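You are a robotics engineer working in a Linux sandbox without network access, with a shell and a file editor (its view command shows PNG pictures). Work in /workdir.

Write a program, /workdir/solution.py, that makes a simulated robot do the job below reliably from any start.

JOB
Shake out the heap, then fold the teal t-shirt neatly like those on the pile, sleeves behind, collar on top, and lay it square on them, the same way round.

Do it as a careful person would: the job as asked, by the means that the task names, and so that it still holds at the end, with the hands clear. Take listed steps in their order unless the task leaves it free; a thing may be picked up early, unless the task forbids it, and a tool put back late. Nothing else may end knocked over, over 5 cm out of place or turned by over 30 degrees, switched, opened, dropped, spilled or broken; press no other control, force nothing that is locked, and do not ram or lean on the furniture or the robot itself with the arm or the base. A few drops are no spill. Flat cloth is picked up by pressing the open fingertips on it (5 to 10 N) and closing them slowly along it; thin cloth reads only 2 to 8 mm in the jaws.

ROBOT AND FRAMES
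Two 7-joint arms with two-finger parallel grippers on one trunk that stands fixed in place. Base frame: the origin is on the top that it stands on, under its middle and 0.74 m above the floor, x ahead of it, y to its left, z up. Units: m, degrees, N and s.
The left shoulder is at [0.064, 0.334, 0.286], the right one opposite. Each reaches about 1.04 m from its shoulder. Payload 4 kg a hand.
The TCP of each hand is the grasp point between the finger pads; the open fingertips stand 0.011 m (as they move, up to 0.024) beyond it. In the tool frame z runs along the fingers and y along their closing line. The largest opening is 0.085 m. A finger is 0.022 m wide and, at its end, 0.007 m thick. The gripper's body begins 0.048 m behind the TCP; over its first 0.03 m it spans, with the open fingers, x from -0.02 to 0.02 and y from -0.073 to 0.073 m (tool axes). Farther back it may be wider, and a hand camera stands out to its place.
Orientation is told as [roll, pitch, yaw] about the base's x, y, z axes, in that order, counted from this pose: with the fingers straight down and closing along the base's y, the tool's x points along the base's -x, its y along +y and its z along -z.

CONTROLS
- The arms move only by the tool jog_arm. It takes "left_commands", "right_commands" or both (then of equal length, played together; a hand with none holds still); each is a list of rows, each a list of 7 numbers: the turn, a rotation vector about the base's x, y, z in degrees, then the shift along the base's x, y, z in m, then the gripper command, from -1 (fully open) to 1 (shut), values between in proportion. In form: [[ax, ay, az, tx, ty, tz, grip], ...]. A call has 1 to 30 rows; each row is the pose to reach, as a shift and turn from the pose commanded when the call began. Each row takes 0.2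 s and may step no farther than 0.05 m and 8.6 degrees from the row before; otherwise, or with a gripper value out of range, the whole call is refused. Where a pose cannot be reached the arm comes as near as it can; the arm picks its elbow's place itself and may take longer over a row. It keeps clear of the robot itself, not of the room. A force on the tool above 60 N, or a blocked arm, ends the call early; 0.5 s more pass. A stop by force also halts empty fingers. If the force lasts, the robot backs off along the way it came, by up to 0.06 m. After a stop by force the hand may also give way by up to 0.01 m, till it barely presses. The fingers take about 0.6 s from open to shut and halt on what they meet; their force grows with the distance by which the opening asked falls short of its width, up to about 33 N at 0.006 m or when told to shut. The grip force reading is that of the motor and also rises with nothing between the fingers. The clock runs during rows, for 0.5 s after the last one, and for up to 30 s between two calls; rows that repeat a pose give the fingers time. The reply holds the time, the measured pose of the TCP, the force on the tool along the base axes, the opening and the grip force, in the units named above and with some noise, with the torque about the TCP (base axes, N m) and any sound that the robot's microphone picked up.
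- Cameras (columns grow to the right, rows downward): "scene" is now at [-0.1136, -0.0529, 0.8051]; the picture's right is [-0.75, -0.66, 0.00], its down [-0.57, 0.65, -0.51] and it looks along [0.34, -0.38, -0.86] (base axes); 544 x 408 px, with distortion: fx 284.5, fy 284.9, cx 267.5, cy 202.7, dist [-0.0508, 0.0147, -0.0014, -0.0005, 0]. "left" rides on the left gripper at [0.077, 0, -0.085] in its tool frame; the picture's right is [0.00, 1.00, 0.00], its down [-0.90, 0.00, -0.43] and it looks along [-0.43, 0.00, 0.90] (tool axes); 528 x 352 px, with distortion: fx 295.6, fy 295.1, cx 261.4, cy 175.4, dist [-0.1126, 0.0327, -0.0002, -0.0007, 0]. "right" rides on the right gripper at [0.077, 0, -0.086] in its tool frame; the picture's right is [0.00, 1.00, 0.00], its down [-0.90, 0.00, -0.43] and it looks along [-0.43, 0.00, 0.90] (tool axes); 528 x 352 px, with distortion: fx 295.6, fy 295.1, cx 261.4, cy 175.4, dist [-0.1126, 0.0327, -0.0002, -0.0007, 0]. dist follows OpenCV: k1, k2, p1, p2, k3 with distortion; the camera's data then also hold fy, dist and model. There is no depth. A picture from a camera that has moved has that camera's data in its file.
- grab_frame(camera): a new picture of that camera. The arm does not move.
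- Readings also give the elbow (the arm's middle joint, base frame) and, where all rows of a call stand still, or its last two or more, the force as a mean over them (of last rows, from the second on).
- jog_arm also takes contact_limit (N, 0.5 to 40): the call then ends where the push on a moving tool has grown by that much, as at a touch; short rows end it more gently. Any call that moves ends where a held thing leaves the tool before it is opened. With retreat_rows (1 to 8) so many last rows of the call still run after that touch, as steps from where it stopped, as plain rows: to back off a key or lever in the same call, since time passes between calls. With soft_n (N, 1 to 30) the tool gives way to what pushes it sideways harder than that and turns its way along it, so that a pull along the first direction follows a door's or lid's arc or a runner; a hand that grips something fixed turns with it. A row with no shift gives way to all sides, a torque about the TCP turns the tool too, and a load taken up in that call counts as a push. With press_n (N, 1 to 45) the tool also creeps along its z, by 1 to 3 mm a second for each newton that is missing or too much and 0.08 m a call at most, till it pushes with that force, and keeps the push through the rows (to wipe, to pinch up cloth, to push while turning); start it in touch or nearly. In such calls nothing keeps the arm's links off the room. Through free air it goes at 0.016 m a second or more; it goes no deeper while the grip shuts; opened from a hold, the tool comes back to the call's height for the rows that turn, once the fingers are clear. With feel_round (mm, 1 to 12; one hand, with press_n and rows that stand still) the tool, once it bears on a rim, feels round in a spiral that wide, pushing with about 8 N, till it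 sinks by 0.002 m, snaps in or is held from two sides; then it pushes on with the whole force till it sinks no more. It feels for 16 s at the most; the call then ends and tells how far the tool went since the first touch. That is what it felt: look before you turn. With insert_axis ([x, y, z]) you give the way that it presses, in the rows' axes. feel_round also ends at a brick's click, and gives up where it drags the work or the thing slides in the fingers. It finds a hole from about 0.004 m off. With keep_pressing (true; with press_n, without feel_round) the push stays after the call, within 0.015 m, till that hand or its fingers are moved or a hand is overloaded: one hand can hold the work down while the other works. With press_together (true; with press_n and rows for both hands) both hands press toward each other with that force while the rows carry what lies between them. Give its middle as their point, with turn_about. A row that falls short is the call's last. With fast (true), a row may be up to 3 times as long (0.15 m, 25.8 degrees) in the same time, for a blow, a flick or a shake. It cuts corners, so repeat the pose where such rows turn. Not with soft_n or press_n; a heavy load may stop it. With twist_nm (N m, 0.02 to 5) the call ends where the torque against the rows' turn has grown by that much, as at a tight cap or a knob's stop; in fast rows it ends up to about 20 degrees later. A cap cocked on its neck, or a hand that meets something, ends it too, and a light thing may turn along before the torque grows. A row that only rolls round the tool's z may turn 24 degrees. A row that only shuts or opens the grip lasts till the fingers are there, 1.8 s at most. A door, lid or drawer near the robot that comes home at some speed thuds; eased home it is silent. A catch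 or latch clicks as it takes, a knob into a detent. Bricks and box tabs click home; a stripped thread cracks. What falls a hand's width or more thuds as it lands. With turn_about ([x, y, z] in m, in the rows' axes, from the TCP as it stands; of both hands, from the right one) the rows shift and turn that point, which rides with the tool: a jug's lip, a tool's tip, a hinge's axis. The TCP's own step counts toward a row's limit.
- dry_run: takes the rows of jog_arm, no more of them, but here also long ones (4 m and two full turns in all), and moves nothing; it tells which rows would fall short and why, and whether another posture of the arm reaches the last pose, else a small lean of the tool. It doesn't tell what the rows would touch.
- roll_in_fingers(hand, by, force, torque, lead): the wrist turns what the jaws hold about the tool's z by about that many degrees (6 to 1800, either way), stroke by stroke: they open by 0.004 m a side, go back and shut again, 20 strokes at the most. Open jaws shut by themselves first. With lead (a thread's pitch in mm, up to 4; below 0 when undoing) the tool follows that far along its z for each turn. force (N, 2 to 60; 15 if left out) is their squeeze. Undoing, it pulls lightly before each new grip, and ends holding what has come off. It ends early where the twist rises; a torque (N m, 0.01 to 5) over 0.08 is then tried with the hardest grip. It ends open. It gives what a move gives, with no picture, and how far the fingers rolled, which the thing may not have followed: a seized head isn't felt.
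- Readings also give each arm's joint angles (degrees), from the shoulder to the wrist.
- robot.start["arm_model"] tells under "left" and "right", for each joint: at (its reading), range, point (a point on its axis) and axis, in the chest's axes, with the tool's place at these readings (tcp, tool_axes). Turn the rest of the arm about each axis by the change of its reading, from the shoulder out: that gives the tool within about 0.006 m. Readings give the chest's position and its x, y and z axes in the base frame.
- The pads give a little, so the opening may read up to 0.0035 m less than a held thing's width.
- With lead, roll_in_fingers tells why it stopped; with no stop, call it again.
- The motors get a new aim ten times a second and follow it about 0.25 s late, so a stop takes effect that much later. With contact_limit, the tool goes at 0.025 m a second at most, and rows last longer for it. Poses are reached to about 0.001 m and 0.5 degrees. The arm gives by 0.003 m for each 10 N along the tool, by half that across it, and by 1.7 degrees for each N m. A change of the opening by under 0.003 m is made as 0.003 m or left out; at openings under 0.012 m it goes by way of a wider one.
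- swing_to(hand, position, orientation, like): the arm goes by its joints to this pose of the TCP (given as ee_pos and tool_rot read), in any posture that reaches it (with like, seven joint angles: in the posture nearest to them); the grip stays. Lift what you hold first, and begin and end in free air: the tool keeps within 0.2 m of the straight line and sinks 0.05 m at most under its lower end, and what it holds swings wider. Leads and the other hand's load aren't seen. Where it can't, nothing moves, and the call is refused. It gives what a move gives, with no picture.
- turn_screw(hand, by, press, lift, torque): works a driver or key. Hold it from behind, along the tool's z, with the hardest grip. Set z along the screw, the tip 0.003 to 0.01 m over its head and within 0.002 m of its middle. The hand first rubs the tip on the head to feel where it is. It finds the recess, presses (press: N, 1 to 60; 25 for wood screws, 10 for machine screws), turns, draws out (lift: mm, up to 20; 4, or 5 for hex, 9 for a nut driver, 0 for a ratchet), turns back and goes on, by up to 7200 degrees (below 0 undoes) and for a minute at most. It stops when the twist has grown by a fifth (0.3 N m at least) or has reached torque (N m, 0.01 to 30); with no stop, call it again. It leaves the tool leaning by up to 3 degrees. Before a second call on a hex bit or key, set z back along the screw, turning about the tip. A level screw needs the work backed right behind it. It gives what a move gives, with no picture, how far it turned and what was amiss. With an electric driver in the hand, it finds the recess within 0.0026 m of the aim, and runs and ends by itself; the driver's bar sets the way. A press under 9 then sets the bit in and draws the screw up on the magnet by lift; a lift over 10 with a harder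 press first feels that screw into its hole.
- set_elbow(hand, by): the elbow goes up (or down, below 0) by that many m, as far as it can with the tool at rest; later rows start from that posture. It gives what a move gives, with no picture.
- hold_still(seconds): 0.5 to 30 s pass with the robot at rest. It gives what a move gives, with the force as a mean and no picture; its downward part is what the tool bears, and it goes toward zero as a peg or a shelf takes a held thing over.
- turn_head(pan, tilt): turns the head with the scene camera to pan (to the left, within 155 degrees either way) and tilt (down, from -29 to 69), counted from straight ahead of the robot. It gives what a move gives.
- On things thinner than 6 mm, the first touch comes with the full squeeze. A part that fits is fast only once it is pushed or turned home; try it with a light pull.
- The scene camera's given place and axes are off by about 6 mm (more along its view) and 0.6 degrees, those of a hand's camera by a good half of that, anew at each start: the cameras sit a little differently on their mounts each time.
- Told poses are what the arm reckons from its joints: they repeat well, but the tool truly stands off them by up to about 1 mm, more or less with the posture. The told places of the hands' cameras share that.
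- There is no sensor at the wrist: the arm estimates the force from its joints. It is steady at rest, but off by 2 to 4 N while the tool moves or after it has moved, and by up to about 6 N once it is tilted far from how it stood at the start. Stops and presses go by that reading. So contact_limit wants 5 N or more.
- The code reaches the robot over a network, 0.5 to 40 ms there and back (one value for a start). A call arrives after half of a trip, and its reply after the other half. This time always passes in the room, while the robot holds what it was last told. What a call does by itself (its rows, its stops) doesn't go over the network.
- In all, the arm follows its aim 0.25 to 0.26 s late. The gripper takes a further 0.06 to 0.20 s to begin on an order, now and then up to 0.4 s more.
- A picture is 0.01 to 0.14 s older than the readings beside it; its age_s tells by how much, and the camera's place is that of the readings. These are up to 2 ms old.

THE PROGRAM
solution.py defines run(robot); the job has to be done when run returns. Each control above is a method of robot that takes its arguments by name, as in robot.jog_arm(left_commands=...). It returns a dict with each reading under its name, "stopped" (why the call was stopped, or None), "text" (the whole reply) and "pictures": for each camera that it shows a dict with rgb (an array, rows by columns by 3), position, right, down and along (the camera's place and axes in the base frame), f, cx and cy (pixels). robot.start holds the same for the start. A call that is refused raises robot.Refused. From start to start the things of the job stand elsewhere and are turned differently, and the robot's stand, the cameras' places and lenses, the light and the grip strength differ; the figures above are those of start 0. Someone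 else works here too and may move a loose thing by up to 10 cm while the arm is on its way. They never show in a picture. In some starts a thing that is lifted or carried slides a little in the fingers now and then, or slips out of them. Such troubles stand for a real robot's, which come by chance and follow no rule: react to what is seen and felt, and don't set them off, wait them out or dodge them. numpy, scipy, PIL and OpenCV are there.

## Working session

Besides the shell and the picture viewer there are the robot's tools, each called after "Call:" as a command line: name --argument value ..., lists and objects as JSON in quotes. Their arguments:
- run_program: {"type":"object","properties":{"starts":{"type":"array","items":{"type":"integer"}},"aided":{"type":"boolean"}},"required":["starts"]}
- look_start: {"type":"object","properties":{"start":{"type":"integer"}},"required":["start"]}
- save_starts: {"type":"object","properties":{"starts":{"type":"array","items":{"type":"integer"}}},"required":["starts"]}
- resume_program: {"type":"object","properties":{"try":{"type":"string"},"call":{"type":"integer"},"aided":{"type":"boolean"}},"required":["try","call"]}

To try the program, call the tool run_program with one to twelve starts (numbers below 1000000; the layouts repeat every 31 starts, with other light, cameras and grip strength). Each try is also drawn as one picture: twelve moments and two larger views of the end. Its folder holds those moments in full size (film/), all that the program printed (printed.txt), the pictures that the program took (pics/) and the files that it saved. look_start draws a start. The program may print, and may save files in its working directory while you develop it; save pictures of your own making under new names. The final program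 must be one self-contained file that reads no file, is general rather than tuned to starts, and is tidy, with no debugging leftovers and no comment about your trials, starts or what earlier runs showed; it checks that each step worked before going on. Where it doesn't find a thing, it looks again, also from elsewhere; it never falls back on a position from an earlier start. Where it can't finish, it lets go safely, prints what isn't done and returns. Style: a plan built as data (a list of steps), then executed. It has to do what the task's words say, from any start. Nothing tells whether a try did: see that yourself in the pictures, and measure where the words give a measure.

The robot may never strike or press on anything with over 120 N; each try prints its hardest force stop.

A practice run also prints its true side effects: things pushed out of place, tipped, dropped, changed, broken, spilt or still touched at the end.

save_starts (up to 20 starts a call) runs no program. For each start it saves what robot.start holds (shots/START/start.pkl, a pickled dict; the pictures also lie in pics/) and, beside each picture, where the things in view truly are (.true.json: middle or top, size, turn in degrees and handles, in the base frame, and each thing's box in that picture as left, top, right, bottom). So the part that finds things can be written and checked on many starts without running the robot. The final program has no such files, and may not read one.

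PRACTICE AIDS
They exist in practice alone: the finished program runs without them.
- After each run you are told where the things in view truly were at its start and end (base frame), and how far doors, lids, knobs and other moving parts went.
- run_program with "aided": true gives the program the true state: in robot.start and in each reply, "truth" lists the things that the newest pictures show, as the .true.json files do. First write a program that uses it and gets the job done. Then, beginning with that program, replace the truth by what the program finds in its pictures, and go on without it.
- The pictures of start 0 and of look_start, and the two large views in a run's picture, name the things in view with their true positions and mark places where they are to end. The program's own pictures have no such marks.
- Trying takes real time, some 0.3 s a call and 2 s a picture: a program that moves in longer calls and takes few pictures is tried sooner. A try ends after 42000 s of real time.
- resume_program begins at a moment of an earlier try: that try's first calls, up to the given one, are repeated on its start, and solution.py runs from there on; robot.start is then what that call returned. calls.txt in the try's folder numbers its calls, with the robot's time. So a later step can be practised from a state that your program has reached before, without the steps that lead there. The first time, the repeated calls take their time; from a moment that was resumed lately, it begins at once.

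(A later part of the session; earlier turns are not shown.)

```bash
cd /workdir/src; cat e_routes.py
```

```text
# ---------------------------------------------------------------- routes
# A flat shirt's frame has its origin at the neck, with s running to the hem.
# That of a folded one has it in the middle, with s running to the collar.

SHIRT_LENGTH = 0.43
SLEEVE_AT = 0.11                            # s of the sleeves' tips
HEM_HOLD, SLEEVE_HOLD = 0.305, 0.43         # between the hands, with the cloth taut
EASIEST = np.array([0.42, 0.0])             # the middle of what both hands reach
HALF_FOLD_TAKES = 0.033                     # of the shirt's length
PINCH_GAP = 0.045
TIP_HEIGHT = 0.03                           # of the TCP, with the fingertips just clear


class Tune:
    side_lean, side_rise, side_open, side_z, side_sweep = 35, 0.05, 0.022, 0.015, 0.03
    side_gap, side_inset, side_pull, tip_inset, side_slide = 0.042, 0.005, 0.005, 0.022, 1.0
    hem_inset, lay_lean, hem_crease, sleeve_crease = 0.005, 30, -0.005, -0.012
    half_lean, half_rise, half_gap, half_inset, half_t, half_beyond = 0, 0.09, 0.045, 0.014, 0.067, 0.025
    half_sweep, half_z, half_wider, pile_fold, pile_draw = 0.035, 0.022, 0.0, 0.007, 0.042
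    carry_lean, carry_z, carry_sweep, carry_open, carry_t = -35, 0.036, 0.04, 0.045, 0.066
    carry_free, carry_ahead, carry_glide, carry_apart = 'free', -0.015, 0.008, 0.004
    by_open_end, fold_t, fold_apart, fold_inset, fold_gap, fold_over = False, 0.06, 0.006, 0.02, 0.055, 0.015
    fold_end, fold_z, fold_step, fold_lean, fold_stiff, square_in = 0.008, 0.042, 0.03, 15, 0.01, 0.0
    carry_way = (0.04, 1.0), (0.35, 0.86), (0.72, 0.55), (0.95, 0.2), (1.0, 0.0)
    tuck_to, tuck_lean, tuck_back = 0.03, 30, 0.005
    pile_at, pile_crease, least_out, pile_pull, pile_rise = 0.125, -0.015, 0.19, 0.02, 0.075
    push_cost, push_lean, push_z, more_shakes = 12, 25, 0.021, 2
    trim, trims, trim_crease, neat = 0.016, 2, -0.008, 0.024


def ground(pile, xy, margin=0.0):
    return pile.top if np.min(pile.outside(xy)) < margin else 0.0


def fingertips(xy, yaw, gap):
    return Frame(xy, yaw).at(0.0, np.array([-1, 1]) * (gap / 2 + 0.004))


def on_one_level(pile, xy, inward, gap):
    """A pinch, moved along its closing line till it doesn't straddle the pile's edge."""
    for shift in sorted(np.arange(-0.01, 0.045, 0.005), key=abs):
        beside = pile.outside(fingertips(xy + shift * inward, bearing(inward) + 90, gap))
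        if (beside > 0.016).all() or (beside < 0).all():
            return xy + shift * inward
    return xy


def pinch_keys(pile, xy, yaw, gap=PINCH_GAP, slack=0.0, thickness=0.0, slide=(0.0, 0.0)):
    low = ground(pile, fingertips(xy, yaw, gap), 0.012) + thickness + TIP_HEIGHT
    return [Key(lifted(xy + slide, z), yaw, gap, freedom='pinch', slack=slack, slide=np.array(slide))
            for z in (max(HOVER, low + 0.12), low)]


def release_keys(last, gap, away=(0.0, 0.0)):
    """Open the fingers, sweep the cloth's edge flat with them and rise."""
    opened = replace(last, gap=gap)
    return [opened] + [replace(opened, point=last.point + lifted(away, z))
                       for z in (0.0, HOVER - TIP_HEIGHT)]


def hold_keys(holds, step=0.045, turn=0):
    """Keys for both hands from rows of middle x, y, z, the way faced and the hands' distance."""
    keys = {hand: [] for hand in HANDS}
    for *middle, facing, distance in holds:
        for hand, side in zip(HANDS, (0.5, -0.5)):
            point = middle + lifted(side * distance * heading(facing + 90), 0.0)
            keys[hand].append(Key(point, facing + 90 + turn, step=step))
    return keys


def blend(start, goal):
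    """Holds that lead from one to another in short strides, turning the short way."""
    change = np.array(goal, float) - start
    change[3] = wrap(change[3])
    count = int(max(norm(change[:3]) / 0.16, abs(change[3]) / 40)) + 1
    return [start + change * (i + 1) / count for i in range(count)]


def clear_of_shoulders(hold, room=0.36):
    """A hold, moved out till neither hand is close to its own shoulder."""
    hold = np.array(hold)
    for hand, (key,) in hold_keys([hold]).items():
        out = key.point[:2] - SHOULDER[hand][:2]
        hold[:2] += max(room - norm(out), 0) * unit(out)
    return hold


def joined(*parts):
    return {hand: [key for part in parts for key in part[hand]] for hand in parts[0]}


def arch_keys(pile, first, goal, thickness, rise, lean, sweep):
    """Carry an edge over in an arch from a key, and let it go with the wrist leaning ahead."""
    start, keys = first.point[:2], []
    ahead, last = unit(goal - start), ground(pile, goal, 0.025) + thickness + TIP_HEIGHT
    for share, up in ((0.08, 0.45), (0.3, 0.88), (0.55, 1.0), (0.82, 0.62), (1, 0)):
        z = first.point[2] + np.sqrt(share) * (last - first.point[2]) + up * rise
        keys.append(Key(lifted(start + share * (goal - start), z), first.yaw,
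                        lean=share * lean * ahead, step=0.03))
    return keys + release_keys(keys[-1], Tune.side_open, sweep * ahead)


@dataclass
class Lay:
    """Laying a hanging shirt down along a frame, from where its low end first touches."""
    frame: Frame
    forward: bool       # whether the hands move the way that they face
    drop: float         # how far the shirt hangs down
    run: float          # how far the hands travel
    width: float        # between the hands
    narrowed: float     # the most of that at the end
    on_pile: bool = False   # then the hands fold their corners in before they let go
    cost: float = 0.0

    def facing(self):
        return self.frame.angle + (0 if self.forward else 180)

    def turn(self):
        """Corners that are to be folded in are pinched along the hem, not across it."""
        return 90 * self.on_pile

    def lift_keys(self, grips, pile, slack):
        """Pinch two points (the left hand's first) and raise the shirt by them till it hangs."""
        line = grips[0] - grips[1]
        slide = unit(line) * PINCH_GAP / 2 * self.on_pile
        apart = norm(line) - PINCH_GAP * self.on_pile
        raised = np.array([*np.mean(grips, 0), 0.15, bearing(line) - 90, apart])
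        hang = [*self.frame.at(0.13), self.drop + 0.045, self.facing(), apart]
        pinches = {hand: pinch_keys(pile, xy, bearing(line) + self.turn(), slack=slack, slide=side * slide)
                   for hand, xy, side in zip(HANDS, grips, (-1, 1))}
        rising = {hand: [replace(track[0], slack=0.7 * slack)]
                  for hand, track in hold_keys([raised], turn=self.turn()).items()}
        return joined(pinches, rising, hold_keys(blend(raised, hang), turn=self.turn()))

    def lay_keys(self, pile, near=0.0):
        facing = near + wrap(self.facing() - near)
        last = 0.06 if self.narrowed < self.width else 0.037 + self.on_pile * (pile.top + 0.005)
        holds = [[*self.frame.at(0.0), self.drop + 0.04, facing, self.width]]
        for share in (0, 0.25, 0.5, 0.77, 1):
            height = (self.drop + 0.01) * (1 - share) + last * share ** 3
            width = self.width - max(self.width - self.narrowed, 0) * share ** 3
            holds.append([*self.frame.at(min(share * max(self.run, self.drop - 0.02), self.run)),
                          height, facing, width])
        keys = hold_keys(holds, 0.04, self.turn())
        ahead = heading(self.frame.angle)
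        for track in keys.values():
            for key in track:
                key.point[2] = max(key.point[2], ground(pile, key.point[:2], 0.03) + 0.037)
            if not self.on_pile:
                track[-2].lean, track[-1].lean = 0.5 * Tune.lay_lean * ahead, Tune.lay_lean * ahead
                track += release_keys(track[-1], 0.03, 0.025 * ahead)
        return self.with_tucks(keys, pile) if self.on_pile else keys

    def with_tucks(self, keys, pile):
        """Add keys that fold the held corners over onto the pile, one hand after the other."""
        for hand in HANDS:
            track, waiting = keys[hand], keys[other_hand(hand)]
            held = track[-1]
            side = np.sign(self.frame.of(held.point[:2])[1])
            outward = side * heading(self.frame.angle + 90)
            goal = self.frame.at(self.run - Tune.tuck_back, side * Tune.tuck_to)
            fold = arch_keys(pile, held, goal, Tune.side_z, 0.04, Tune.tuck_lean, Tune.side_sweep)
            track += fold + [replace(fold[-1], point=held.point + 0.14 * UP, lean=15 * outward)]
            waiting += [replace(waiting[-1], lean=-15 * outward)] * (len(fold) + 1)
        return keys

    def route(self, grips, pile, slack):
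        """The whole way from the pinch to letting go, and how many of its keys are the lift."""
        lift = self.lift_keys(grips, pile, slack)
        keys = joined(lift, self.lay_keys(pile, lift['left'][-1].yaw - 90 - self.turn()))
        return solve(keys, pile), len(lift['left'])


def side_tracks(flat, side, edges, pile, on_pile=False):
    """Fold a side onto the back by one or two points of its edge: rows of s, t and the crease's t."""
    tracks, gap, inward = [], Tune.side_gap, heading(flat.angle - 90 * side)
    pull, rise = (Tune.pile_pull, Tune.pile_rise) if on_pile else (Tune.side_pull, Tune.side_rise)
    for (s, out, crease), apart in zip(edges, (-pull, pull)):
        start = on_one_level(pile, flat.at(s, side * (out - Tune.side_inset)), inward, gap)
        slide = Tune.side_slide * gap / 2
        way = max(2 * (side * flat.of(start)[1] - crease) - gap + slide, out - crease)
        goal = start + way * inward + apart * heading(flat.angle)
        keys = pinch_keys(pile, start, flat.angle, gap, slide=slide * inward)
        tracks.append(keys + arch_keys(pile, keys[-1], goal, Tune.side_z, min(rise, 0.7 * way),
                                       Tune.side_lean, Tune.side_sweep))
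    return tracks


def half_tracks(flat, shoulders, pile, hem=None):
    """Fold the collar half onto the hem half by the shoulders, given as (s, t).

    With no hem given, that half lies on the pile and is drawn back till the fold meets its edge.
    """
    tracks, gap = [], Tune.half_gap
    for s, t in shoulders:
        grip, wider = s + Tune.half_inset, np.sign(t) * Tune.half_wider
        keys = pinch_keys(pile, flat.at(grip, t), flat.angle + 90, gap)
        if hem is None:
            free = pile.length + 0.006 - grip - gap / 2
            yaw = keys[0].yaw + wrap(pile.angle - flat.angle)
            back, up = (free + Tune.pile_draw) * heading(55)
            keys += [Key(lifted(flat.at(grip + 0.02, t), pile.top + 0.12), yaw, step=0.03),
                     Key(lifted(pile.at(-pile.length / 2 - back, t), pile.top + TIP_HEIGHT + up), yaw, step=0.02)]
            goal, rise = pile.at(free + Tune.pile_fold - pile.length / 2, t + wider), 0.03
        else:
            goal, rise = flat.at(hem + Tune.half_beyond - grip, t + wider), Tune.half_rise
        tracks.append(keys + arch_keys(pile, keys[-1], goal, Tune.half_z, rise, Tune.half_lean,
                                       Tune.half_sweep))
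    return tracks


def carry_tracks(folded, pile, deeper=0.0):
    """Lift the folded shirt by its fold and draw it over the pile, collar end first."""
    if Tune.by_open_end:
        return open_carry_tracks(folded, pile)
    length, apart = folded.length, 2 * Tune.fold_t + Tune.fold_apart
    grip, top = Tune.fold_inset + deeper - length / 2, length + pile.top + 0.055
    holds = [np.array([*folded.at(grip + share * length), z, folded.angle, apart])
             for share, z in ((0.05, 0.45 * length), (0.3, top))]
    across = blend(holds[-1], [*pile.at(pile.length / 2 + Tune.fold_over), top, pile.angle, apart])
    holds += [clear_of_shoulders(hold) for hold in across[:-1]] + across[-1:]
    end = Tune.fold_inset + deeper + Tune.fold_end - pile.length / 2
    for s, z in ((pile.length / 2 + Tune.fold_over - 0.02, length - 0.01), (0.005, 0.64 * length), (end + 0.03, 0.08),
                 (end, Tune.fold_z)):
        holds.append([*pile.at(s), pile.top + z, holds[-1][3], apart])
    tracks, back = [], -heading(pile.angle)
    for track, side in zip(hold_keys(holds, Tune.fold_step).values(), (1, -1)):
        keys = pinch_keys(pile, folded.at(grip, side * Tune.fold_t), folded.angle + 90, Tune.fold_gap, thickness=0.012)
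        for key, share in zip(track[-5:], (0, 0, 0.4, 0.8, 1)):
            key.lean, key.stiff = share * Tune.fold_lean * back, Tune.fold_stiff
        tracks.append(keys + track + release_keys(track[-1], 0.03, 0.035 * back))
    return tracks


def square_tracks(pile, station):
    """Stroke up both sides of the pile, so that what hangs over them is pushed in."""
    tracks = []
    for side in (1, -1):
        outward, edge = side * heading(pile.angle + 90), pile.width / 2
        way = ((0.07, HOVER), (0.06, pile.top), (0.016, pile.top), (Tune.square_in, pile.top + 0.026),
               (0.05, pile.top + 0.03), (0.06, HOVER))
        tracks.append([Key(lifted(pile.at(station, side * (edge + out)), z), pile.angle + 90, 0.05, 20 * outward, step=0.025)
                       for out, z in way])
    return tracks


def open_carry_tracks(folded, pile):
    """Lift the folded shirt by its open end, through all layers, and lay it on the pile fold first."""
    fold, apart = -folded.length / 2, 2 * Tune.carry_t + Tune.carry_apart
    gap = 0.078
    grip = folded.length / 2 - gap
    hang = grip - fold
    top = hang + pile.top + 0.06
    holds = [np.array([*folded.at(fold + share * hang), z + ground(pile, folded.origin), folded.angle, apart])
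             for share, z in ((0.85, 0.55 * hang), (0.35, hang + 0.01))]
    holds.append(np.array([*folded.at(fold + 0.25 * hang), top, folded.angle, apart]))
    across = blend(holds[-1], [*pile.at(fold + 0.008), top, pile.angle, apart])
    holds += [clear_of_shoulders(hold) for hold in across[:-1]] + across[-1:]
    for share, up in Tune.carry_way:
        z = pile.top + 0.047 + up * (hang - 0.035)
        holds.append([*pile.at(fold + share * (hang + Tune.carry_ahead)), z, holds[-1][3], apart])
    holds[-1][2] = pile.top + Tune.carry_z
    tracks, ahead = [], heading(pile.angle)
    for track, side in zip(hold_keys(holds, 0.03).values(), (1, -1)):
        keys = pinch_keys(pile, folded.at(grip + gap / 2, side * Tune.carry_t), folded.angle + 90, gap,
                          thickness=0.012)
        for key in keys:
            key.lean = 7 * heading(folded.angle)
        for key, share in zip(track[-6:], (0, 0, 0, 0.4, 0.8, 1)):
            key.lean, key.stiff = share * Tune.carry_lean * ahead, 0.02
        track[-1].freedom = Tune.carry_free
        last = replace(track[-1], point=track[-1].point + lifted(Tune.carry_glide * ahead, 0.0), step=0.01 if Tune.carry_glide else 0.03)
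        release = release_keys(last, Tune.carry_open, Tune.carry_sweep * ahead)
        release[-1].step = 0.03
        tracks.append(keys + track + release)
    return tracks


def push_track(pile, goal):
    """Slide the pile along its length to a goal, with the open fingertips behind its lowest shirt."""
    way = np.sign(pile.of(goal.origin)[0])
    start, end = (box.at(-way * (box.length / 2 + room)) for box, room in ((pile, 0.035), (goal, 0.004)))
    behind = -way * heading(pile.angle)
    points = ([lifted(start + 0.02 * behind, HOVER)] + list(lifted(np.linspace(start, end, 4), Tune.push_z))
              + [lifted(end + 0.02 * behind, Tune.push_z), lifted(end + 0.05 * behind, HOVER)])
    return [Key(point, pile.angle, FULL_GAP, Tune.push_lean * behind, 'pinch', step=0.025) for point in points]


# ---------------------------------------------------------------- where to do it

def mirrored(points):
    return np.array([(s, side * t) for s, t in points for side in (1, -1)])


NECK_AT = 0.035                             # from where the hands start to lay the shirt
FLAT_EDGE = np.array([(0, 0.055), (0.04, 0.13), (0.11, 0.215), (0.17, 0.2), (0.22, 0.16),
                      (0.29, 0.16), (0.36, 0.16), (0.42, 0.16)]) + [NECK_AT, 0]
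FLAT_GRIPS = mirrored([(0.03, 0.07), (0.11, 0.215), (0.4, 0.15), (0.43, 0.07)]) + [NECK_AT, 0]
FOLDED_AT = 0.35                            # s of the middle of the folded shirt
FOLDED_EDGE = mirrored([(-0.115, 0.095), (0, 0.095), (0.115, 0.095), (0.115, 0)]) + [NECK_AT + FOLDED_AT, 0]
SHAKEN_RUN, SHAKEN_END = 0.29, 0.34         # the hands' way, and their distance at its end
SHAKEN_EDGE = np.array([(0.0, 0.15), (0.04, 0.16), (0.12, 0.16), (0.2, 0.16), (SHAKEN_RUN, 0.17)])
SHAKEN_HEM = mirrored([(0.042, 0.152)])


class Places:
    """Frames all over the table, in rows that follow the pile, with what speaks against each."""

    def __init__(self, table, pile, edge, grips, forward, turn):
        ticks = np.arange(-45, 46) * 0.02
        origins = pile.at(ticks[:, None], ticks[None, :]).reshape(-1, 2)
        origins = origins[(table.outside(origins) < 0.02) & (origins[:, 0] > 0) & (norm(origins) < 0.8)]
        angles = wrap(pile.angle + np.arange(0, 360, 10))
        self.origins = np.repeat(origins, len(angles), 0)
        self.angles = np.tile(angles, len(origins))
        middle = Frame(self.origins, self.angles).at(edge[:, 0].mean())
        askew = np.abs(wrap(self.angles + (0 if forward else 180) - 0.5 * bearing(middle)))
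        keep = (askew < turn) & (table.outside(middle) < -0.1) & (middle[:, 0] > 0.1)
        self.origins, self.angles = self.origins[keep], self.angles[keep]
        self.cloth, held = self.points(mirrored(np.vstack([edge, edge[1::2] / [1, 3]]))), self.points(grips)
        reach = np.stack([norm(held - SHOULDER[hand][:2]) for hand in HANDS])
        s, t = Frame(self.origins[:, None], self.angles[:, None]).of(POSTS[:, :2])
        beside = np.max([np.abs(t) - np.interp(s, *edge.T), edge[0, 0] - s, s - edge[-1, 0]], 0)
        self.cost = ((askew[keep] / 70) ** 2 + (norm(middle[keep] - EASIEST) / 0.3) ** 2
                     + ramp(table.outside(self.cloth), -0.04, 0.04).sum(-1)
                     + 2 * ramp(beside - POSTS[:, 2], 0.05, -0.01).sum(-1)
                     + (ramp(reach, 0.3, 0.13) + ramp(reach, 0.55, 0.75)).min(0).sum(-1)
                     + 0.3 * ramp(reach, 0.6, 0.95).max(0).sum(-1)
                     + ramp(norm(held[..., None, :] - POSTS[:, :2]) - POSTS[:, 2], 0.13, 0.05).sum((-1, -2)))

    def points(self, local):
        return Frame(self.origins[:, None], self.angles[:, None]).at(*local.T)

    def best(self, count, apart):
        """Some of the cheapest frames that aren't much alike, with their costs."""
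        cost, found = self.cost.copy(), []
        while len(found) < count and np.isfinite(cost).any():
            i = cost.argmin()
            found.append((Frame(self.origins[i], self.angles[i]), cost[i]))
            cost[(norm(self.origins - self.origins[i]) < apart)
                 & (np.abs(wrap(self.angles - self.angles[i])) < 15)] = np.inf
        return found


def cheapest(candidates, cost_of):
    """The candidate with the least sum of its given and its worked out cost."""
    best, least = None, np.inf
    for candidate, cost in candidates:
        if cost + 2.5 < least:
            cost += cost_of(candidate, least - cost)
            if cost < least:
                best, least = candidate, cost
    return best, least


def plan_pile_place(pile):
    """Where both hands reach the pile: as it stands, or else drawn nearer along its length."""
    def effort(place, _):
        landing = [track[-8:] for track in carry_tracks(place, place)]
        pushes = [] if place is pile else [push_track(pile, place), push_track(place, pile)]
        return 2 * solve_either(landing, place).cost + sum(solve_either([push]).cost for push in pushes)
    nearer = [(replace(pile, origin=pile.at(-way)), Tune.push_cost + 25 * way) for way in np.arange(0.1, 0.36, 0.05)]
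    return cheapest([(pile, 0.0)] + nearer, effort)[0]


def frames_over_pile(pile):
    """Frames that put the hem half on the pile, with costs for being short of square on it."""
    frames = []
    for short, aside, turn in itertools.product((0.045, 0.025, 0.005), (0.0, 0.012, -0.012), (0, -4, 4, -8, 8)):
        hem = Frame(pile.at(pile.length / 2 - short, 0.0), pile.angle + turn)
        frame = Frame(hem.at(-SHIRT_LENGTH, aside), hem.angle)
        posts = norm(frame.at(*FLAT_GRIPS.T)[:, None] - POSTS[:, :2]) - POSTS[:, 2]
        frames.append((frame, 8 + ((0.045 - short) / 0.025) ** 2 + (aside / 0.008) ** 2 + (turn / 2) ** 2
                       + 2 * ramp(posts, 0.07, 0.01).sum()))
    return sorted(frames, key=lambda pair: pair[1])[:14]


def plan_flat_lay(table, pile, place, forward):
    """Where to fold: clear of the pile if there is room, else with the hem half square on it."""
    def lay_at(frame):
        over = bool(pile.outside(frame.at(0.33)) < 0)
        return Lay(frame, forward, SHIRT_LENGTH, SHIRT_LENGTH, HEM_HOLD - 0.015 * over, np.inf, over)

    def effort(frame, enough):
        lay, flat = lay_at(frame), Frame(frame.at(NECK_AT), frame.angle)
        cost = solve(lay.lay_keys(pile), pile).cost
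        shoulders = [(0.02, Tune.half_t), (0.02, -Tune.half_t)]
        edges = [(Tune.pile_at, 0.19, 0.08)] if lay.on_pile else [(SLEEVE_AT, 0.21, 0.08), (0.39, 0.155, 0.09)]
        later = [(half_tracks(flat, shoulders, pile, None if lay.on_pile else SHIRT_LENGTH), pile)]
        later += [(side_tracks(flat, side, edges, pile, lay.on_pile), pile) for side in (1, -1)]
        if not lay.on_pile:
            folded = replace(pile, origin=flat.at(FOLDED_AT), angle=flat.angle)
            later.append((carry_tracks(folded, place), place))
        for tracks, obstacle in later:
            if cost < enough:
                cost += 0.5 * min(solve_either(tracks, obstacle).cost, 10 * TOO_HARD)
        return cost

    places = Places(table, pile, FLAT_EDGE, FLAT_GRIPS, forward, 85)
    places.cost += (ramp(pile.outside(places.cloth).min(-1), 0.05, 0.02)
                    + ramp(place.outside(places.points(FOLDED_EDGE)).min(-1), 0.07, 0.04))
    frame, cost = cheapest(places.best(8, 0.03), effort)
    if forward and cost > 2 * TOO_HARD:
        frame, cost = min((frame, cost), cheapest(frames_over_pile(pile), effort), key=lambda pair: pair[1])
    return frame and replace(lay_at(frame), cost=cost)


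def spreads(hem, face_up, flat_lays, pile, deeper=0.0):
    """The best way to take a hem by its corners and lay the shirt face down: cost, lay, route, count.

    The corners are the left and the right one as seen from outside the shirt.
    """
    across = unit(hem[0] - hem[1])
    options, homes = [], np.array([SHOULDER[hand][:2] for hand in HANDS])
    for order in sorted(([0, 1], [1, 0]), key=lambda order: (norm(hem[order] - homes) ** 2).sum()):
        lay = flat_lays[face_up == (order[0] == 0)]
        if lay and lay.cost < min([option[0] for option in options] + [8 * TOO_HARD]):
            back, aside = (0.018, 0.005 + deeper) if lay.on_pile else (Tune.hem_inset + deeper, 0.022)
            grips = hem + back * heading(bearing(across) - 90) + np.outer([-aside, aside], across)
            if lay.on_pile and face_up:     # the hem then doubles back under the fingers
                lay = replace(lay, drop=lay.drop - 0.025, run=lay.run - 0.035, cost=lay.cost + 2 * TOO_HARD)
            route, count = lay.route(grips[order], pile, 20)
            options.append((route.cost + lay.cost, lay, route, count))
    return min(options, key=lambda option: option[0], default=(np.inf, None, None, 0))


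def plan_shaken_lay(table, pile, flat_lays):
    """Where to lay the shaken shirt so that its hem can be taken, whichever side is up."""
    candidates = []
    for forward in (True, False):
        places = Places(table, pile, SHAKEN_EDGE, SHAKEN_HEM, forward, 110)
        hem = places.points(mirrored([(0.04, 0.16), (0.04, 0.08), (0.04, 0.0)])[:-1])
        ends = places.points(mirrored([(SHAKEN_RUN, SHAKEN_END / 2)])[::1 if forward else -1])
        reach = norm(ends - np.array([SHOULDER[hand][:2] for hand in HANDS]))
        places.cost += (ramp(pile.outside(hem), 0.09, 0.045).sum(-1)
                        + ramp(table.outside(hem), -0.06, 0.0).sum(-1)
                        + 0.4 * (pile.outside(places.cloth) < 0.04).sum(-1)
                        + 2 * (ramp(reach, 0.3, 0.13) + ramp(reach, 0.6, 0.8)).sum(-1))
        candidates += [(Lay(frame, forward, 0.31, SHAKEN_RUN, SLEEVE_HOLD, SHAKEN_END), cost)
                       for frame, cost in places.best(14, 0.1)]
    least = min(lay.cost for lay in flat_lays.values() if lay)
    faces = [False] if flat_lays[True].on_pile else [False, True]

    def effort(lay, enough):
        cost = solve(lay.lay_keys(pile), pile).cost
        for face_up in faces:
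            if cost < enough:
                cost += (spreads(lay.frame.at(*SHAKEN_HEM.T), face_up, flat_lays, pile)[0] - least) / len(faces)
        return cost

    lay, cost = cheapest(sorted(candidates, key=lambda pair: pair[1]), effort)
    return lay and replace(lay, cost=cost)
```

```bash
cd /workdir/src; cat f_steps.py g_plan.py
```

```text
# ---------------------------------------------------------------- the steps

STRETCH_FORCE = 5.0
SHAKE = [(0.1, -0.03), (-0.01, 0.005)] * 2 + [(0.0, 0.0)] * 3       # out and up, row by row
MOVED = 0.03
PRINT_AREA = 0.002          # of the print on a folded shirt, at the least
DOT_AREA = 0.0003           # this much of its lower dots shows that the front is up
PRINT_REACH = 0.24          # from the hem to just beyond the lowest dot
ALL_LAYERS = 0.0045         # the least that a pinch through both halves reads
NEAT = 0.025                # how far size and edges may differ from the pile's


def ring(middle, radius):
    return middle + radius * heading(np.arange(0, 360, 30))


def bounds(points, margin):
    """Points round a cloud of points, a margin out from it."""
    ways = heading(np.arange(0, 360, 30))
    return points[(points @ ways.T).argmax(0)] + margin * ways


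def neck_points(frame, s):
    """Where to take a shirt by its collar, which lies at s and points along the frame."""
    return [Corner(frame.at(s + 0.008, t), -heading(frame.angle)) for t in (0.064, -0.064)]


class Job:
    """What is known of the scene, and the steps that the plan is made of."""

    def __init__(self, robot):
        self.rig = Rig(robot)
        self.table = self.pile = self.pile_view = None
        self.home = None            # where the pile stood at first
        self.place = None           # where it has to stand for both hands to reach it
        self.around = None          # points round the shirt, as last seen or laid
        self.shaken_lay = None      # where to lay it once it is shaken out
        self.flat_lays = {}         # where to lay it for folding, going forward or not
        self.view = None            # the newest view from above
        self.laid = None            # the frame along which it was last laid, from the hem
        self.flat = None            # the shirt's own frame, once it lies flat
        self.outline = None         # its edge, but for what the pile confuses
        self.folded = None          # its box, once it is folded
        self.taut = None            # how much of a hem's width it was last held by
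        self.strip = None           # its length before it was folded in half
        self.handles = None         # two points to take it by, should it have to be shaken anew
        self.on_pile = False        # whether its hem half lies on the pile
        self.deeper = 0.0           # how much farther in to pinch, after a miss

    # ---- looking

    def look(self, points, angle=0.0, height=CLOTH_HEIGHT, shun=None):
        hand = self.rig.stand_over(points, shun)
        middle = (points.min(0) + points.max(0)) / 2
        self.view = TopView(self.rig.picture(hand), Frame(middle, angle), height)
        return self.view, hand

    def survey(self):
        """Find the table and all teal cloth with the head's camera; gives points round the cloth."""
        rig = self.rig
        pan, tilt = rig.state['head pan, tilt']
        for turn in (None, 0, 50, -50, 100, -100):
            if turn is not None:
                rig.travel({hand: rig.rests(hand)[-1] for hand in HANDS})
                rig.call('turn_head', pan=float(np.clip(pan + turn, -150, 150)), tilt=tilt)
            picture = rig.picture('scene')
            view = TopView(picture, Frame(np.zeros(2), 0.0), 0.02, half=1.0, cell=0.005)
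            cloth = np.any([np.zeros_like(view.clear)] + view.pieces(view.teal), 0)
            if view.area(cloth) > 0.025 and norm(np.ptp(view.xy[cloth], axis=0)) > 0.3:
                self.table = self.table or find_table(picture)
                return bounds(view.xy[cloth], 0.04)
        raise Trouble("I can't see the heap and the pile")

    def folded_in(self, view, near):
        """The cells of the folded, printed shirt that lies nearest to a place."""
        found = [whole for whole in view.garments()
                 if view.area(whole & view.printed) > PRINT_AREA and view.area(whole) < 0.075]
        if not found:
            raise Trouble("I can't make out a folded shirt", 'find')
        return min(found, key=lambda whole: norm(view.xy[whole].mean(0) - near))

    def measure_pile(self, near):
        """Find the pile's edges from above and, the first time, its height by touch."""
        view, _ = self.look(ring(near, 0.19), height=0.03)
        near = view.xy[self.folded_in(view, near)].mean(0)
        top = self.pile.top if self.pile else self.rig.feel_height(near)
        if top < 0.01:
            raise Trouble("the pile isn't where I saw it", 'find')
        view = TopView(view.picture, view.frame, 0.7 * top)
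        whole = self.folded_in(view, near)
        to_collar = view.xy[whole].mean(0) - view.xy[whole & view.printed].mean(0)
        self.pile = replace(fit_box(view.outline(whole), bearing(to_collar), 20), top=top)
        self.pile_view = TopView(view.picture, self.pile, top, half=0.13)

    def shirt_in(self, view):
        """The loose shirt's cells, with those of the pile if it touches that."""
        pile = view.covered_by(self.pile, 0.012)
        parts = [part for part in view.pieces(view.cloth) if view.area(part & ~pile) > 0.004]
        if not parts:
            raise Trouble("I can't see the shirt", 'find')
        return parts[0]

    def look_at_shirt(self, angle=0.0, height=CLOTH_HEIGHT):
        """A view of the whole shirt, taken anew from elsewhere if some of it is hidden."""
        shun = None
        for _ in range(3):
            view, hand = self.look(self.around, angle, height, shun)
            shirt = self.shirt_in(view)
            loose = shirt & ~view.covered_by(self.pile, 0.012)
            self.around = bounds(view.xy[shirt if self.on_pile else loose], 0.03)
            rim = view.morph(loose, cv2.MORPH_DILATE, 0.006) & ~view.morph(shirt, cv2.MORPH_DILATE, 0.002)
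            if (~view.clear[rim]).mean() < 0.15:
                break
            shun = hand if shun is None else None
        outline = view.outline(shirt)
        self.outline = outline[~view.sample(view.covered_by(self.pile, 0.01), outline)]
        return view, shirt

    def front_is_up(self, view, shirt, hem):
        """Whether the print's lower dots show where they can't be the pile's; s runs from the hem."""
        s, t = hem.of(view.xy)
        own = ~view.covered_by(self.pile, 0.03) | (s < PRINT_REACH) & (np.abs(t) < 0.1)
        return view.area(view.lower_print & shirt & own) > DOT_AREA

    def out(self, side, station):
        """How far the flat shirt's edge lies from its axis."""
        s, t = self.flat.of(self.outline)
        return farthest(side * t, s, station)

    def centre(self, stations):
        """Set the shirt's frame at its collar, midway between its sides."""
        for _ in range(2):
            self.flat = Frame(self.flat.at(self.flat.of(self.outline)[0].min()), self.flat.angle)
            middles = np.array([(self.out(1, s) - self.out(-1, s)) / 2 for s in stations])
            s, t = stations[np.isfinite(middles)], middles[np.isfinite(middles)]
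            if len(s) < 2:
                raise Trouble("I can't make out the shirt's sides", 'shake')
            if self.on_pile:
                s, t = np.c_[np.array([s, t]), np.tile(self.flat.of(self.laid.origin), (2, 1)).T]
            slope = np.mean((s - s.mean()) * t) / (s.var() + 0.001)
            self.flat = Frame(self.flat.at(0.0, t.mean() - slope * s.mean()),
                              self.flat.angle + np.degrees(np.arctan(slope)))

    def hem_at(self, side, least):
        """How far along the shirt one of its hem's corners lies."""
        s, t = self.flat.of(self.outline)
        return s[np.argmax(np.where(side * t > least, s + side * t, -1))]

    def shift_under(self, hand, xy):
        """By about how much the cloth round a point lies otherwise than in the last view."""
        then = self.view
        now = TopView(self.rig.picture(hand), Frame(xy, 0.0), then.height, half=0.1)
        seen = now.clear & then.sample(then.clear & ~then.covered_by(self.pile, 0.02), now.xy)
        differ = (now.teal != then.sample(then.teal, now.xy)) & seen & ~now.covered_by(self.pile, 0.02)
        return 2 * now.cell * ndimage.distance_transform_edt(differ)[norm(now.xy - xy) < 0.04].max()

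    def free_corners(self, view, shirt):
        beside = ~view.covered_by(self.pile, 0.02)
        return [corner for corner in corners(view.outline(shirt)) if view.sample(beside, corner.point)]

    # ---- handling

    def hold(self):
        """The middle between the hands, the way that they face and their distance."""
        left, right = (self.rig.pose(hand)[:3] for hand in HANDS)
        return np.array([*(left + right) / 2, bearing(left - right) - 90, norm(left - right)])

    def route_on(self, keys):
        """A route that goes on from where the hands are, with the cameras on the same sides."""
        for hand, track in keys.items():
            pose = self.rig.pose(hand)
            turn = 180 * round((pose[3] - track[0].yaw) / 180)
            here = Key(pose[:3], pose[3], lean=pose[4:], freedom='fixed')
            keys[hand] = [here] + [replace(key, yaw=key.yaw + turn) for key in track]
        return solve(keys, self.pile, turns=(0,))

    def stretch(self, lay):
        """Draw the hands apart till the cloth is taut; gives the hold."""
        for attempt in range(4):
            hold = self.hold()
            wider = hold_keys([[*hold[:4], lay.width + 0.1]], turn=lay.turn())
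            self.rig.play(self.rig.rows(self.route_on(wider), 1), contact_limit=STRETCH_FORCE)
            self.check_hold(HANDS, 'drawn taut')
            if self.hold()[4] > 0.93 * lay.width or attempt and self.hold()[4] < hold[4] + 0.012:
                break
        return self.hold()

    def check_hold(self, hands, when):
        if not all(self.rig.holds(hand) for hand in hands):
            raise Trouble(f'the shirt slipped out as it was {when}', 'shake')

    def shake(self, hold, slack):
        rows, frame = {}, Frame(np.zeros(2), hold[3])
        way = np.sign(frame.of(EASIEST - hold[:2])[0]) or 1.0
        for hand, inward in zip(HANDS, (-slack / 2, slack / 2)):
            moves = [lifted(frame.at(way * out, inward), up) for out, up in SHAKE]
            rows[hand] = np.r_[self.rig.pose(hand), 0] + np.pad(moves, ((0, 0), (0, 4)))
        self.rig.arrive(rows, fast=True)
        self.check_hold(HANDS, 'shaken')

    def grasp(self, route, firm=True):
        """Go over a route's pinches, see that the cloth is still there and take it."""
        self.rig.approach(route)
        for hand, keys in route.keys.items():
            if self.shift_under(hand, keys[1].point[:2]) > MOVED:
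                raise Trouble('the shirt has been moved', 'find')
        self.rig.pinch(route, firm)

    def shake_and_lay(self, lay, route, lift_count):
        """Pick the shirt up by two points, draw it taut, shake it and lay it down."""
        rig = self.rig
        self.grasp(route)
        self.laid, self.on_pile, self.handles = lay.frame, False, None
        self.around = bounds(lay.frame.at(*mirrored(FLAT_EDGE * [lay.run / SHIRT_LENGTH, 1]).T), 0.04)
        rig.follow(route, 2, lift_count)
        rig.raise_elbows()
        hold = self.stretch(lay)
        for _ in range(1 if hold[4] > 0.25 else Tune.more_shakes):
            self.shake(hold, 0.012)
        lay = replace(lay, width=hold[4] - 0.008)
        rig.follow(self.route_on(lay.lay_keys(self.pile, hold[3])), 1)
        return hold[4]

    def run_tracks(self, tracks, firm=True):
        route = solve_either(tracks, self.pile)
        self.grasp(route, firm)
        self.rig.follow(route, 2)

    def push_pile(self, goal):
        route = solve_either([push_track(self.pile, goal)])
        self.rig.approach(route)
        self.rig.follow(route, 1)
        self.pile = replace(self.pile, origin=self.pile.at(self.pile.of(goal.origin)[0]))

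    def let_go(self):
        """Put down what the hands hold, open them and raise them clear of the cloth."""
        rig = self.rig
        holding = [hand for hand in HANDS if rig.holds(hand)]
        keys = {}
        for hand in HANDS:
            pose = rig.pose(hand)
            here = Key(pose[:3], pose[3], max(rig.gap[hand], 0.035), pose[4:])
            keys[hand] = [replace(here, point=lifted(pose[:2], max(pose[2], HOVER)))] * 4
            if hand in holding:
                low = replace(here, point=lifted(pose[:2], min(pose[2], 0.1)), gap=0.0)
                keys[hand] = [low] + release_keys(low, 0.035)
        rig.play(rig.rows(self.route_on(keys), 1))
        if holding:
            self.around = ring(np.mean([rig.pose(hand)[:2] for hand in holding], 0), 0.3)

    # ---- steps

    def rest(self):
        if not self.rig.travel({hand: self.rig.rests(hand)[2] for hand in HANDS}):
            raise Trouble("the arms don't get to their rests")

    def find(self):
        view, _ = self.look(self.survey(), height=0.03)
        whole = self.folded_in(view, self.pile.origin if self.pile else view.frame.origin)
        self.measure_pile(view.xy[whole].mean(0))
        self.home, self.handles = self.home or self.pile, None
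        self.around = bounds(view.xy[self.shirt_in(view) & ~view.covered_by(self.pile, 0.025)], 0.04)
        self.place = plan_pile_place(self.pile)
        self.flat_lays = {forward: plan_flat_lay(self.table, self.pile, self.place, forward)
                          for forward in (True, False)}
        self.shaken_lay = any(self.flat_lays.values()) and plan_shaken_lay(self.table, self.pile, self.flat_lays)
        if not self.shaken_lay:
            raise Trouble('there is no room to spread the shirt')

    def shake_out(self):
        lay, grips = self.shaken_lay, self.handles
        if grips is None or self.deeper > 0.02:
            pairs = sorted(itertools.combinations(self.free_corners(*self.look_at_shirt()), 2),
                           key=lambda pair: -norm(pair[0].point - pair[1].point))
            if not pairs:
                raise Trouble("I can't see two corners to take the shirt by", 'find')
            grips = pairs[0]
        grips = np.array([corner.point + (Tune.tip_inset + self.deeper) * corner.inward for corner in grips])
        if self.handles and norm(grips[0] - grips[1]) < 0.2:
            lay = replace(lay, drop=SHIRT_LENGTH - 0.01, width=norm(grips[0] - grips[1]))
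        route, count = min((lay.route(order, self.pile, 60) for order in (grips, grips[::-1])),
                           key=lambda option: option[0].cost)
        self.shake_and_lay(lay, route, count)

    def spread(self):
        view, shirt = self.look_at_shirt(self.laid.angle)
        s, t = self.laid.of(self.outline)
        low = s < s.min() + 0.12
        hem = np.array([self.outline[low][np.argmax(side * t[low] - 1.3 * s[low])] for side in (1, -1)])
        if not 0.15 < norm(hem[0] - hem[1]) < 0.37:
            raise Trouble("the hem doesn't lie out straight", 'shake')
        face_up = self.front_is_up(view, shirt, Frame(hem.mean(0), bearing(hem[0] - hem[1]) - 90))
        _, lay, route, count = spreads(hem, face_up, self.flat_lays, self.pile, self.deeper)
        if not lay:
            raise Trouble('the hem lies where the hands cannot get at it', 'shake')
        self.taut = self.shake_and_lay(lay, route, count) / lay.width
        self.flat, self.laid = lay.frame, Frame(lay.frame.at(lay.run), lay.frame.angle + 180)
        self.on_pile = lay.on_pile

    def measure_flat(self):
        view, shirt = self.look_at_shirt(self.flat.angle)
        s, t = self.flat.of(self.outline)
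        self.handles = [Corner(self.outline[np.argmax(side * t - 0.5 * s - (s > s.min() + 0.2))],
                               heading(self.flat.angle - 70 * side)) for side in (1, -1)]
        self.centre(np.r_[0.012, 0.02, 0.028, np.arange(0.23, 0.39, 0.02)[:0 if self.on_pile else None]])
        widths = np.array([self.out(1, s) + self.out(-1, s) for s in (0.06, 0.12, 0.25, 0.3, 0.36)])
        if self.on_pile:
            length, least = self.flat.of(self.laid.origin)[0] + 0.06, [0.18, 0.27, 0, 0, 0]
        else:
            length, least = np.mean([self.hem_at(side, 0.1) for side in (1, -1)]), [0.22, 0.31, 0.27, 0.27, 0.26]
        if length < 0.38 or (widths < least).any() or abs(self.taut - 1) > 0.11:
            raise Trouble("the shirt doesn't lie flat", 'shake')
        s, t = self.flat.of(view.xy)
        if view.area(view.printed & shirt & (s < 0.22) & (np.abs(t) < 0.1)) > PRINT_AREA / 2:
            raise Trouble('the shirt lies face up', 'shake' if self.on_pile else 'spread')

    def edge(self, side, station, crease):
        """Where a side's edge can be pinched on the table, and the crease to fold it about."""
        out = np.nan_to_num(self.out(side, station), nan=0.13)
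        outs = np.arange(0.1, out, 0.001)
        held = max(outs[self.table.outside(self.flat.at(station, side * outs)) < -0.018], default=0.1)
        return station, held - self.deeper, crease

    def fold_side(self, side):
        half = self.pile.width / 2
        if self.on_pile:
            tucked = np.nan_to_num(max(Tune.least_out - self.out(side, Tune.pile_at), 0))
            edges = [self.edge(side, Tune.pile_at, half + Tune.pile_crease - tucked / 2)]
        else:
            hem, edges = self.hem_at(side, 0.1), []
            for s, seen_at, crease, bulge in ((SLEEVE_AT, SLEEVE_AT, Tune.sleeve_crease, 0.008),
                                              (hem - 0.018, hem - 0.038, Tune.hem_crease, 0.001)):
                wide = self.out(-side, seen_at) - half - crease - bulge     # the other side, if it is folded
                edges.append(self.edge(side, s, half + crease - (wide if abs(wide) < 0.035 else 0.0)))
        self.run_tracks(side_tracks(self.flat, side, edges, self.pile, self.on_pile), firm=False)
        self.handles = neck_points(Frame(self.flat.origin, self.flat.angle + 180), -0.01)
        self.look_at_shirt(self.flat.angle)

    def trim(self):
        """Tuck in what still sticks out beyond the strip's sides."""
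        half, stations = self.pile.width / 2, np.arange(0.04, 0.16 if self.on_pile else 0.42, 0.01)
        for _ in range(Tune.trims):
            if not self.on_pile:
                self.centre(np.arange(0.23, 0.39, 0.02))
            out, side, station = max((np.nan_to_num(self.out(side, s)), side, s)
                                     for side in (1, -1) for s in stations)
            if out < half + Tune.trim:
                return
            edge = self.edge(side, station, half + Tune.trim_crease)
            self.run_tracks(side_tracks(self.flat, side, [edge], self.pile), firm=False)
            self.look_at_shirt(self.flat.angle)

    def fold_half(self):
        self.centre(np.arange(0.05, 0.15 if self.on_pile else 0.39, 0.02))
        s, t = self.flat.of(self.outline)
        shoulders = []
        for side in (1, -1):
            out = min(Tune.half_t, np.nan_to_num(self.out(side, 0.05), nan=1) - 0.014)
            shoulders.append((s[np.abs(t - side * out) < 0.003].min() + self.deeper / 2, side * out))
        self.strip = None if self.on_pile else np.mean([self.hem_at(side, 0.04) for side in (1, -1)])
        self.run_tracks(half_tracks(self.flat, shoulders, self.pile, self.strip))
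        self.around = ring(self.pile.origin if self.on_pile else self.flat.at(FOLDED_AT), 0.17)
        self.handles = None

    def measure_folded(self):
        view, _ = self.look_at_shirt(self.flat.angle, 0.018)
        whole = self.folded_in(view, self.flat.at(FOLDED_AT))
        self.folded = fit_box(view.outline(whole), self.flat.angle)
        self.handles = neck_points(self.folded, self.folded.length / 2)
        if max(abs(self.folded.length - self.pile.length), abs(self.folded.width - self.pile.width)) > Tune.neat:
            raise Trouble("it hasn't come out the size of those on the pile", 'shake')

    def fetch_pile(self):
        """See where the pile stands now, and draw it nearer if one hand can't reach it there."""
        self.measure_pile(self.pile.origin)
        if abs(self.pile.of(self.place.origin)[0]) > 0.04:
            self.push_pile(self.place)
            self.measure_pile(self.pile.origin)

    def stack(self):
        self.run_tracks(carry_tracks(self.folded, self.pile, self.deeper), firm=False)

    def square(self, station=0.06):
        route = solve_either(square_tracks(self.pile, station))
        self.rig.approach(route)
        self.rig.follow(route, 1)

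    def check_stack(self):
        pile = self.pile
        self.around, self.on_pile = ring(pile.origin, 0.19), True
        self.handles = neck_points(pile, pile.length / 2)
        view, _ = self.look(self.around, pile.angle, pile.top + 0.018)
        overhang = pile.outside(view.outline(self.folded_in(view, pile.origin))).max()
        top, misfit = view.locate(self.pile_view)
        along, aside = pile.of(top.origin)
        self.result = overhang, (along, aside), wrap(top.angle - pile.angle), misfit
        faults = {'something sticks out': overhang / 0.017,
                  "it lies off the pile's edges": max(abs(along - 0.005), abs(aside)) / 0.023,
                  'it lies askew': abs(wrap(top.angle - pile.angle)) / 10,
                  "it isn't smooth": misfit / 0.25}
        worst = max(faults, key=faults.get)
        if faults[worst] > 1:
            raise Trouble(worst, 'shake')

    def return_pile(self):
        for _ in range(2):
            if self.home is None or abs(self.pile.of(self.home.origin)[0]) < 0.04:
                return
            self.push_pile(self.home)
            view, _ = self.look(ring(self.pile.origin, 0.19), self.pile.angle, self.pile.top)
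            self.pile = replace(self.pile, origin=view.xy[self.folded_in(view, self.pile.origin)].mean(0))


# ---------------------------------------------------------------- the plan

@dataclass
class Step:
    name: str
    aim: str
    action: object
    fallback: str               # the step to go back to, unless the trouble names another
    arguments: tuple = ()
    beside_pile: bool = False   # left out where the shirt is folded on the pile itself


PLAN = [
    Step('ready', 'bring the arms into their working posture', Job.rest, 'find'),
    Step('find', 'find the heap and the pile', Job.find, 'find'),
    Step('shake', 'shake out the heap', Job.shake_out, 'shake'),
    Step('room', 'have the pile where it stood', Job.return_pile, 'spread'),
    Step('spread', 'lay the shirt out face down', Job.spread, 'shake'),
    Step('measure', 'see that it lies flat', Job.measure_flat, 'shake'),
    Step('left side', 'fold one side and its sleeve onto the back', Job.fold_side, 'measure', (1,)),
    Step('right side', 'fold the other side onto the back', Job.fold_side, 'right side', (-1,)),
    Step('trim', 'tuck in what sticks out', Job.trim, 'half'),
    Step('half', 'fold it in half, collar on top', Job.fold_half, 'half'),
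    Step('fetch', 'have the pile within reach of both hands', Job.fetch_pile, 'fetch', beside_pile=True),
    Step('size', "see that it has the pile's size", Job.measure_folded, 'shake', beside_pile=True),
    Step('stack', 'lay it square on the pile', Job.stack, 'size', beside_pile=True),
    Step('check', 'see that it lies square on the pile', Job.check_stack, 'shake'),
    Step('return', 'leave the pile where it stood', Job.return_pile, 'return'),
    Step('clear', 'take the hands away', Job.rest, 'clear'),
]
MOST_SETBACKS = 2


def run(robot):
    job, names = Job(robot), [step.name for step in PLAN]
    index = setbacks = 0
    while index < len(PLAN):
        step = PLAN[index]
        try:
            if not (step.beside_pile and job.on_pile):
                step.action(job, *step.arguments)
            index, job.deeper = index + 1, 0.0
        except Trouble as trouble:
            setbacks += 1
            with suppress(Trouble):
                job.let_go()
            if setbacks > MOST_SETBACKS:
                with suppress(Trouble):
                    job.return_pile()
                print(f'Giving up, as {trouble}. Not done:', '; '.join(s.aim for s in PLAN[index:]))
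                return
            if isinstance(trouble, Missed) and job.deeper < 0.03:
                job.deeper += 0.012
            else:
                index, job.deeper = names.index(trouble.then or step.fallback), 0.0
```

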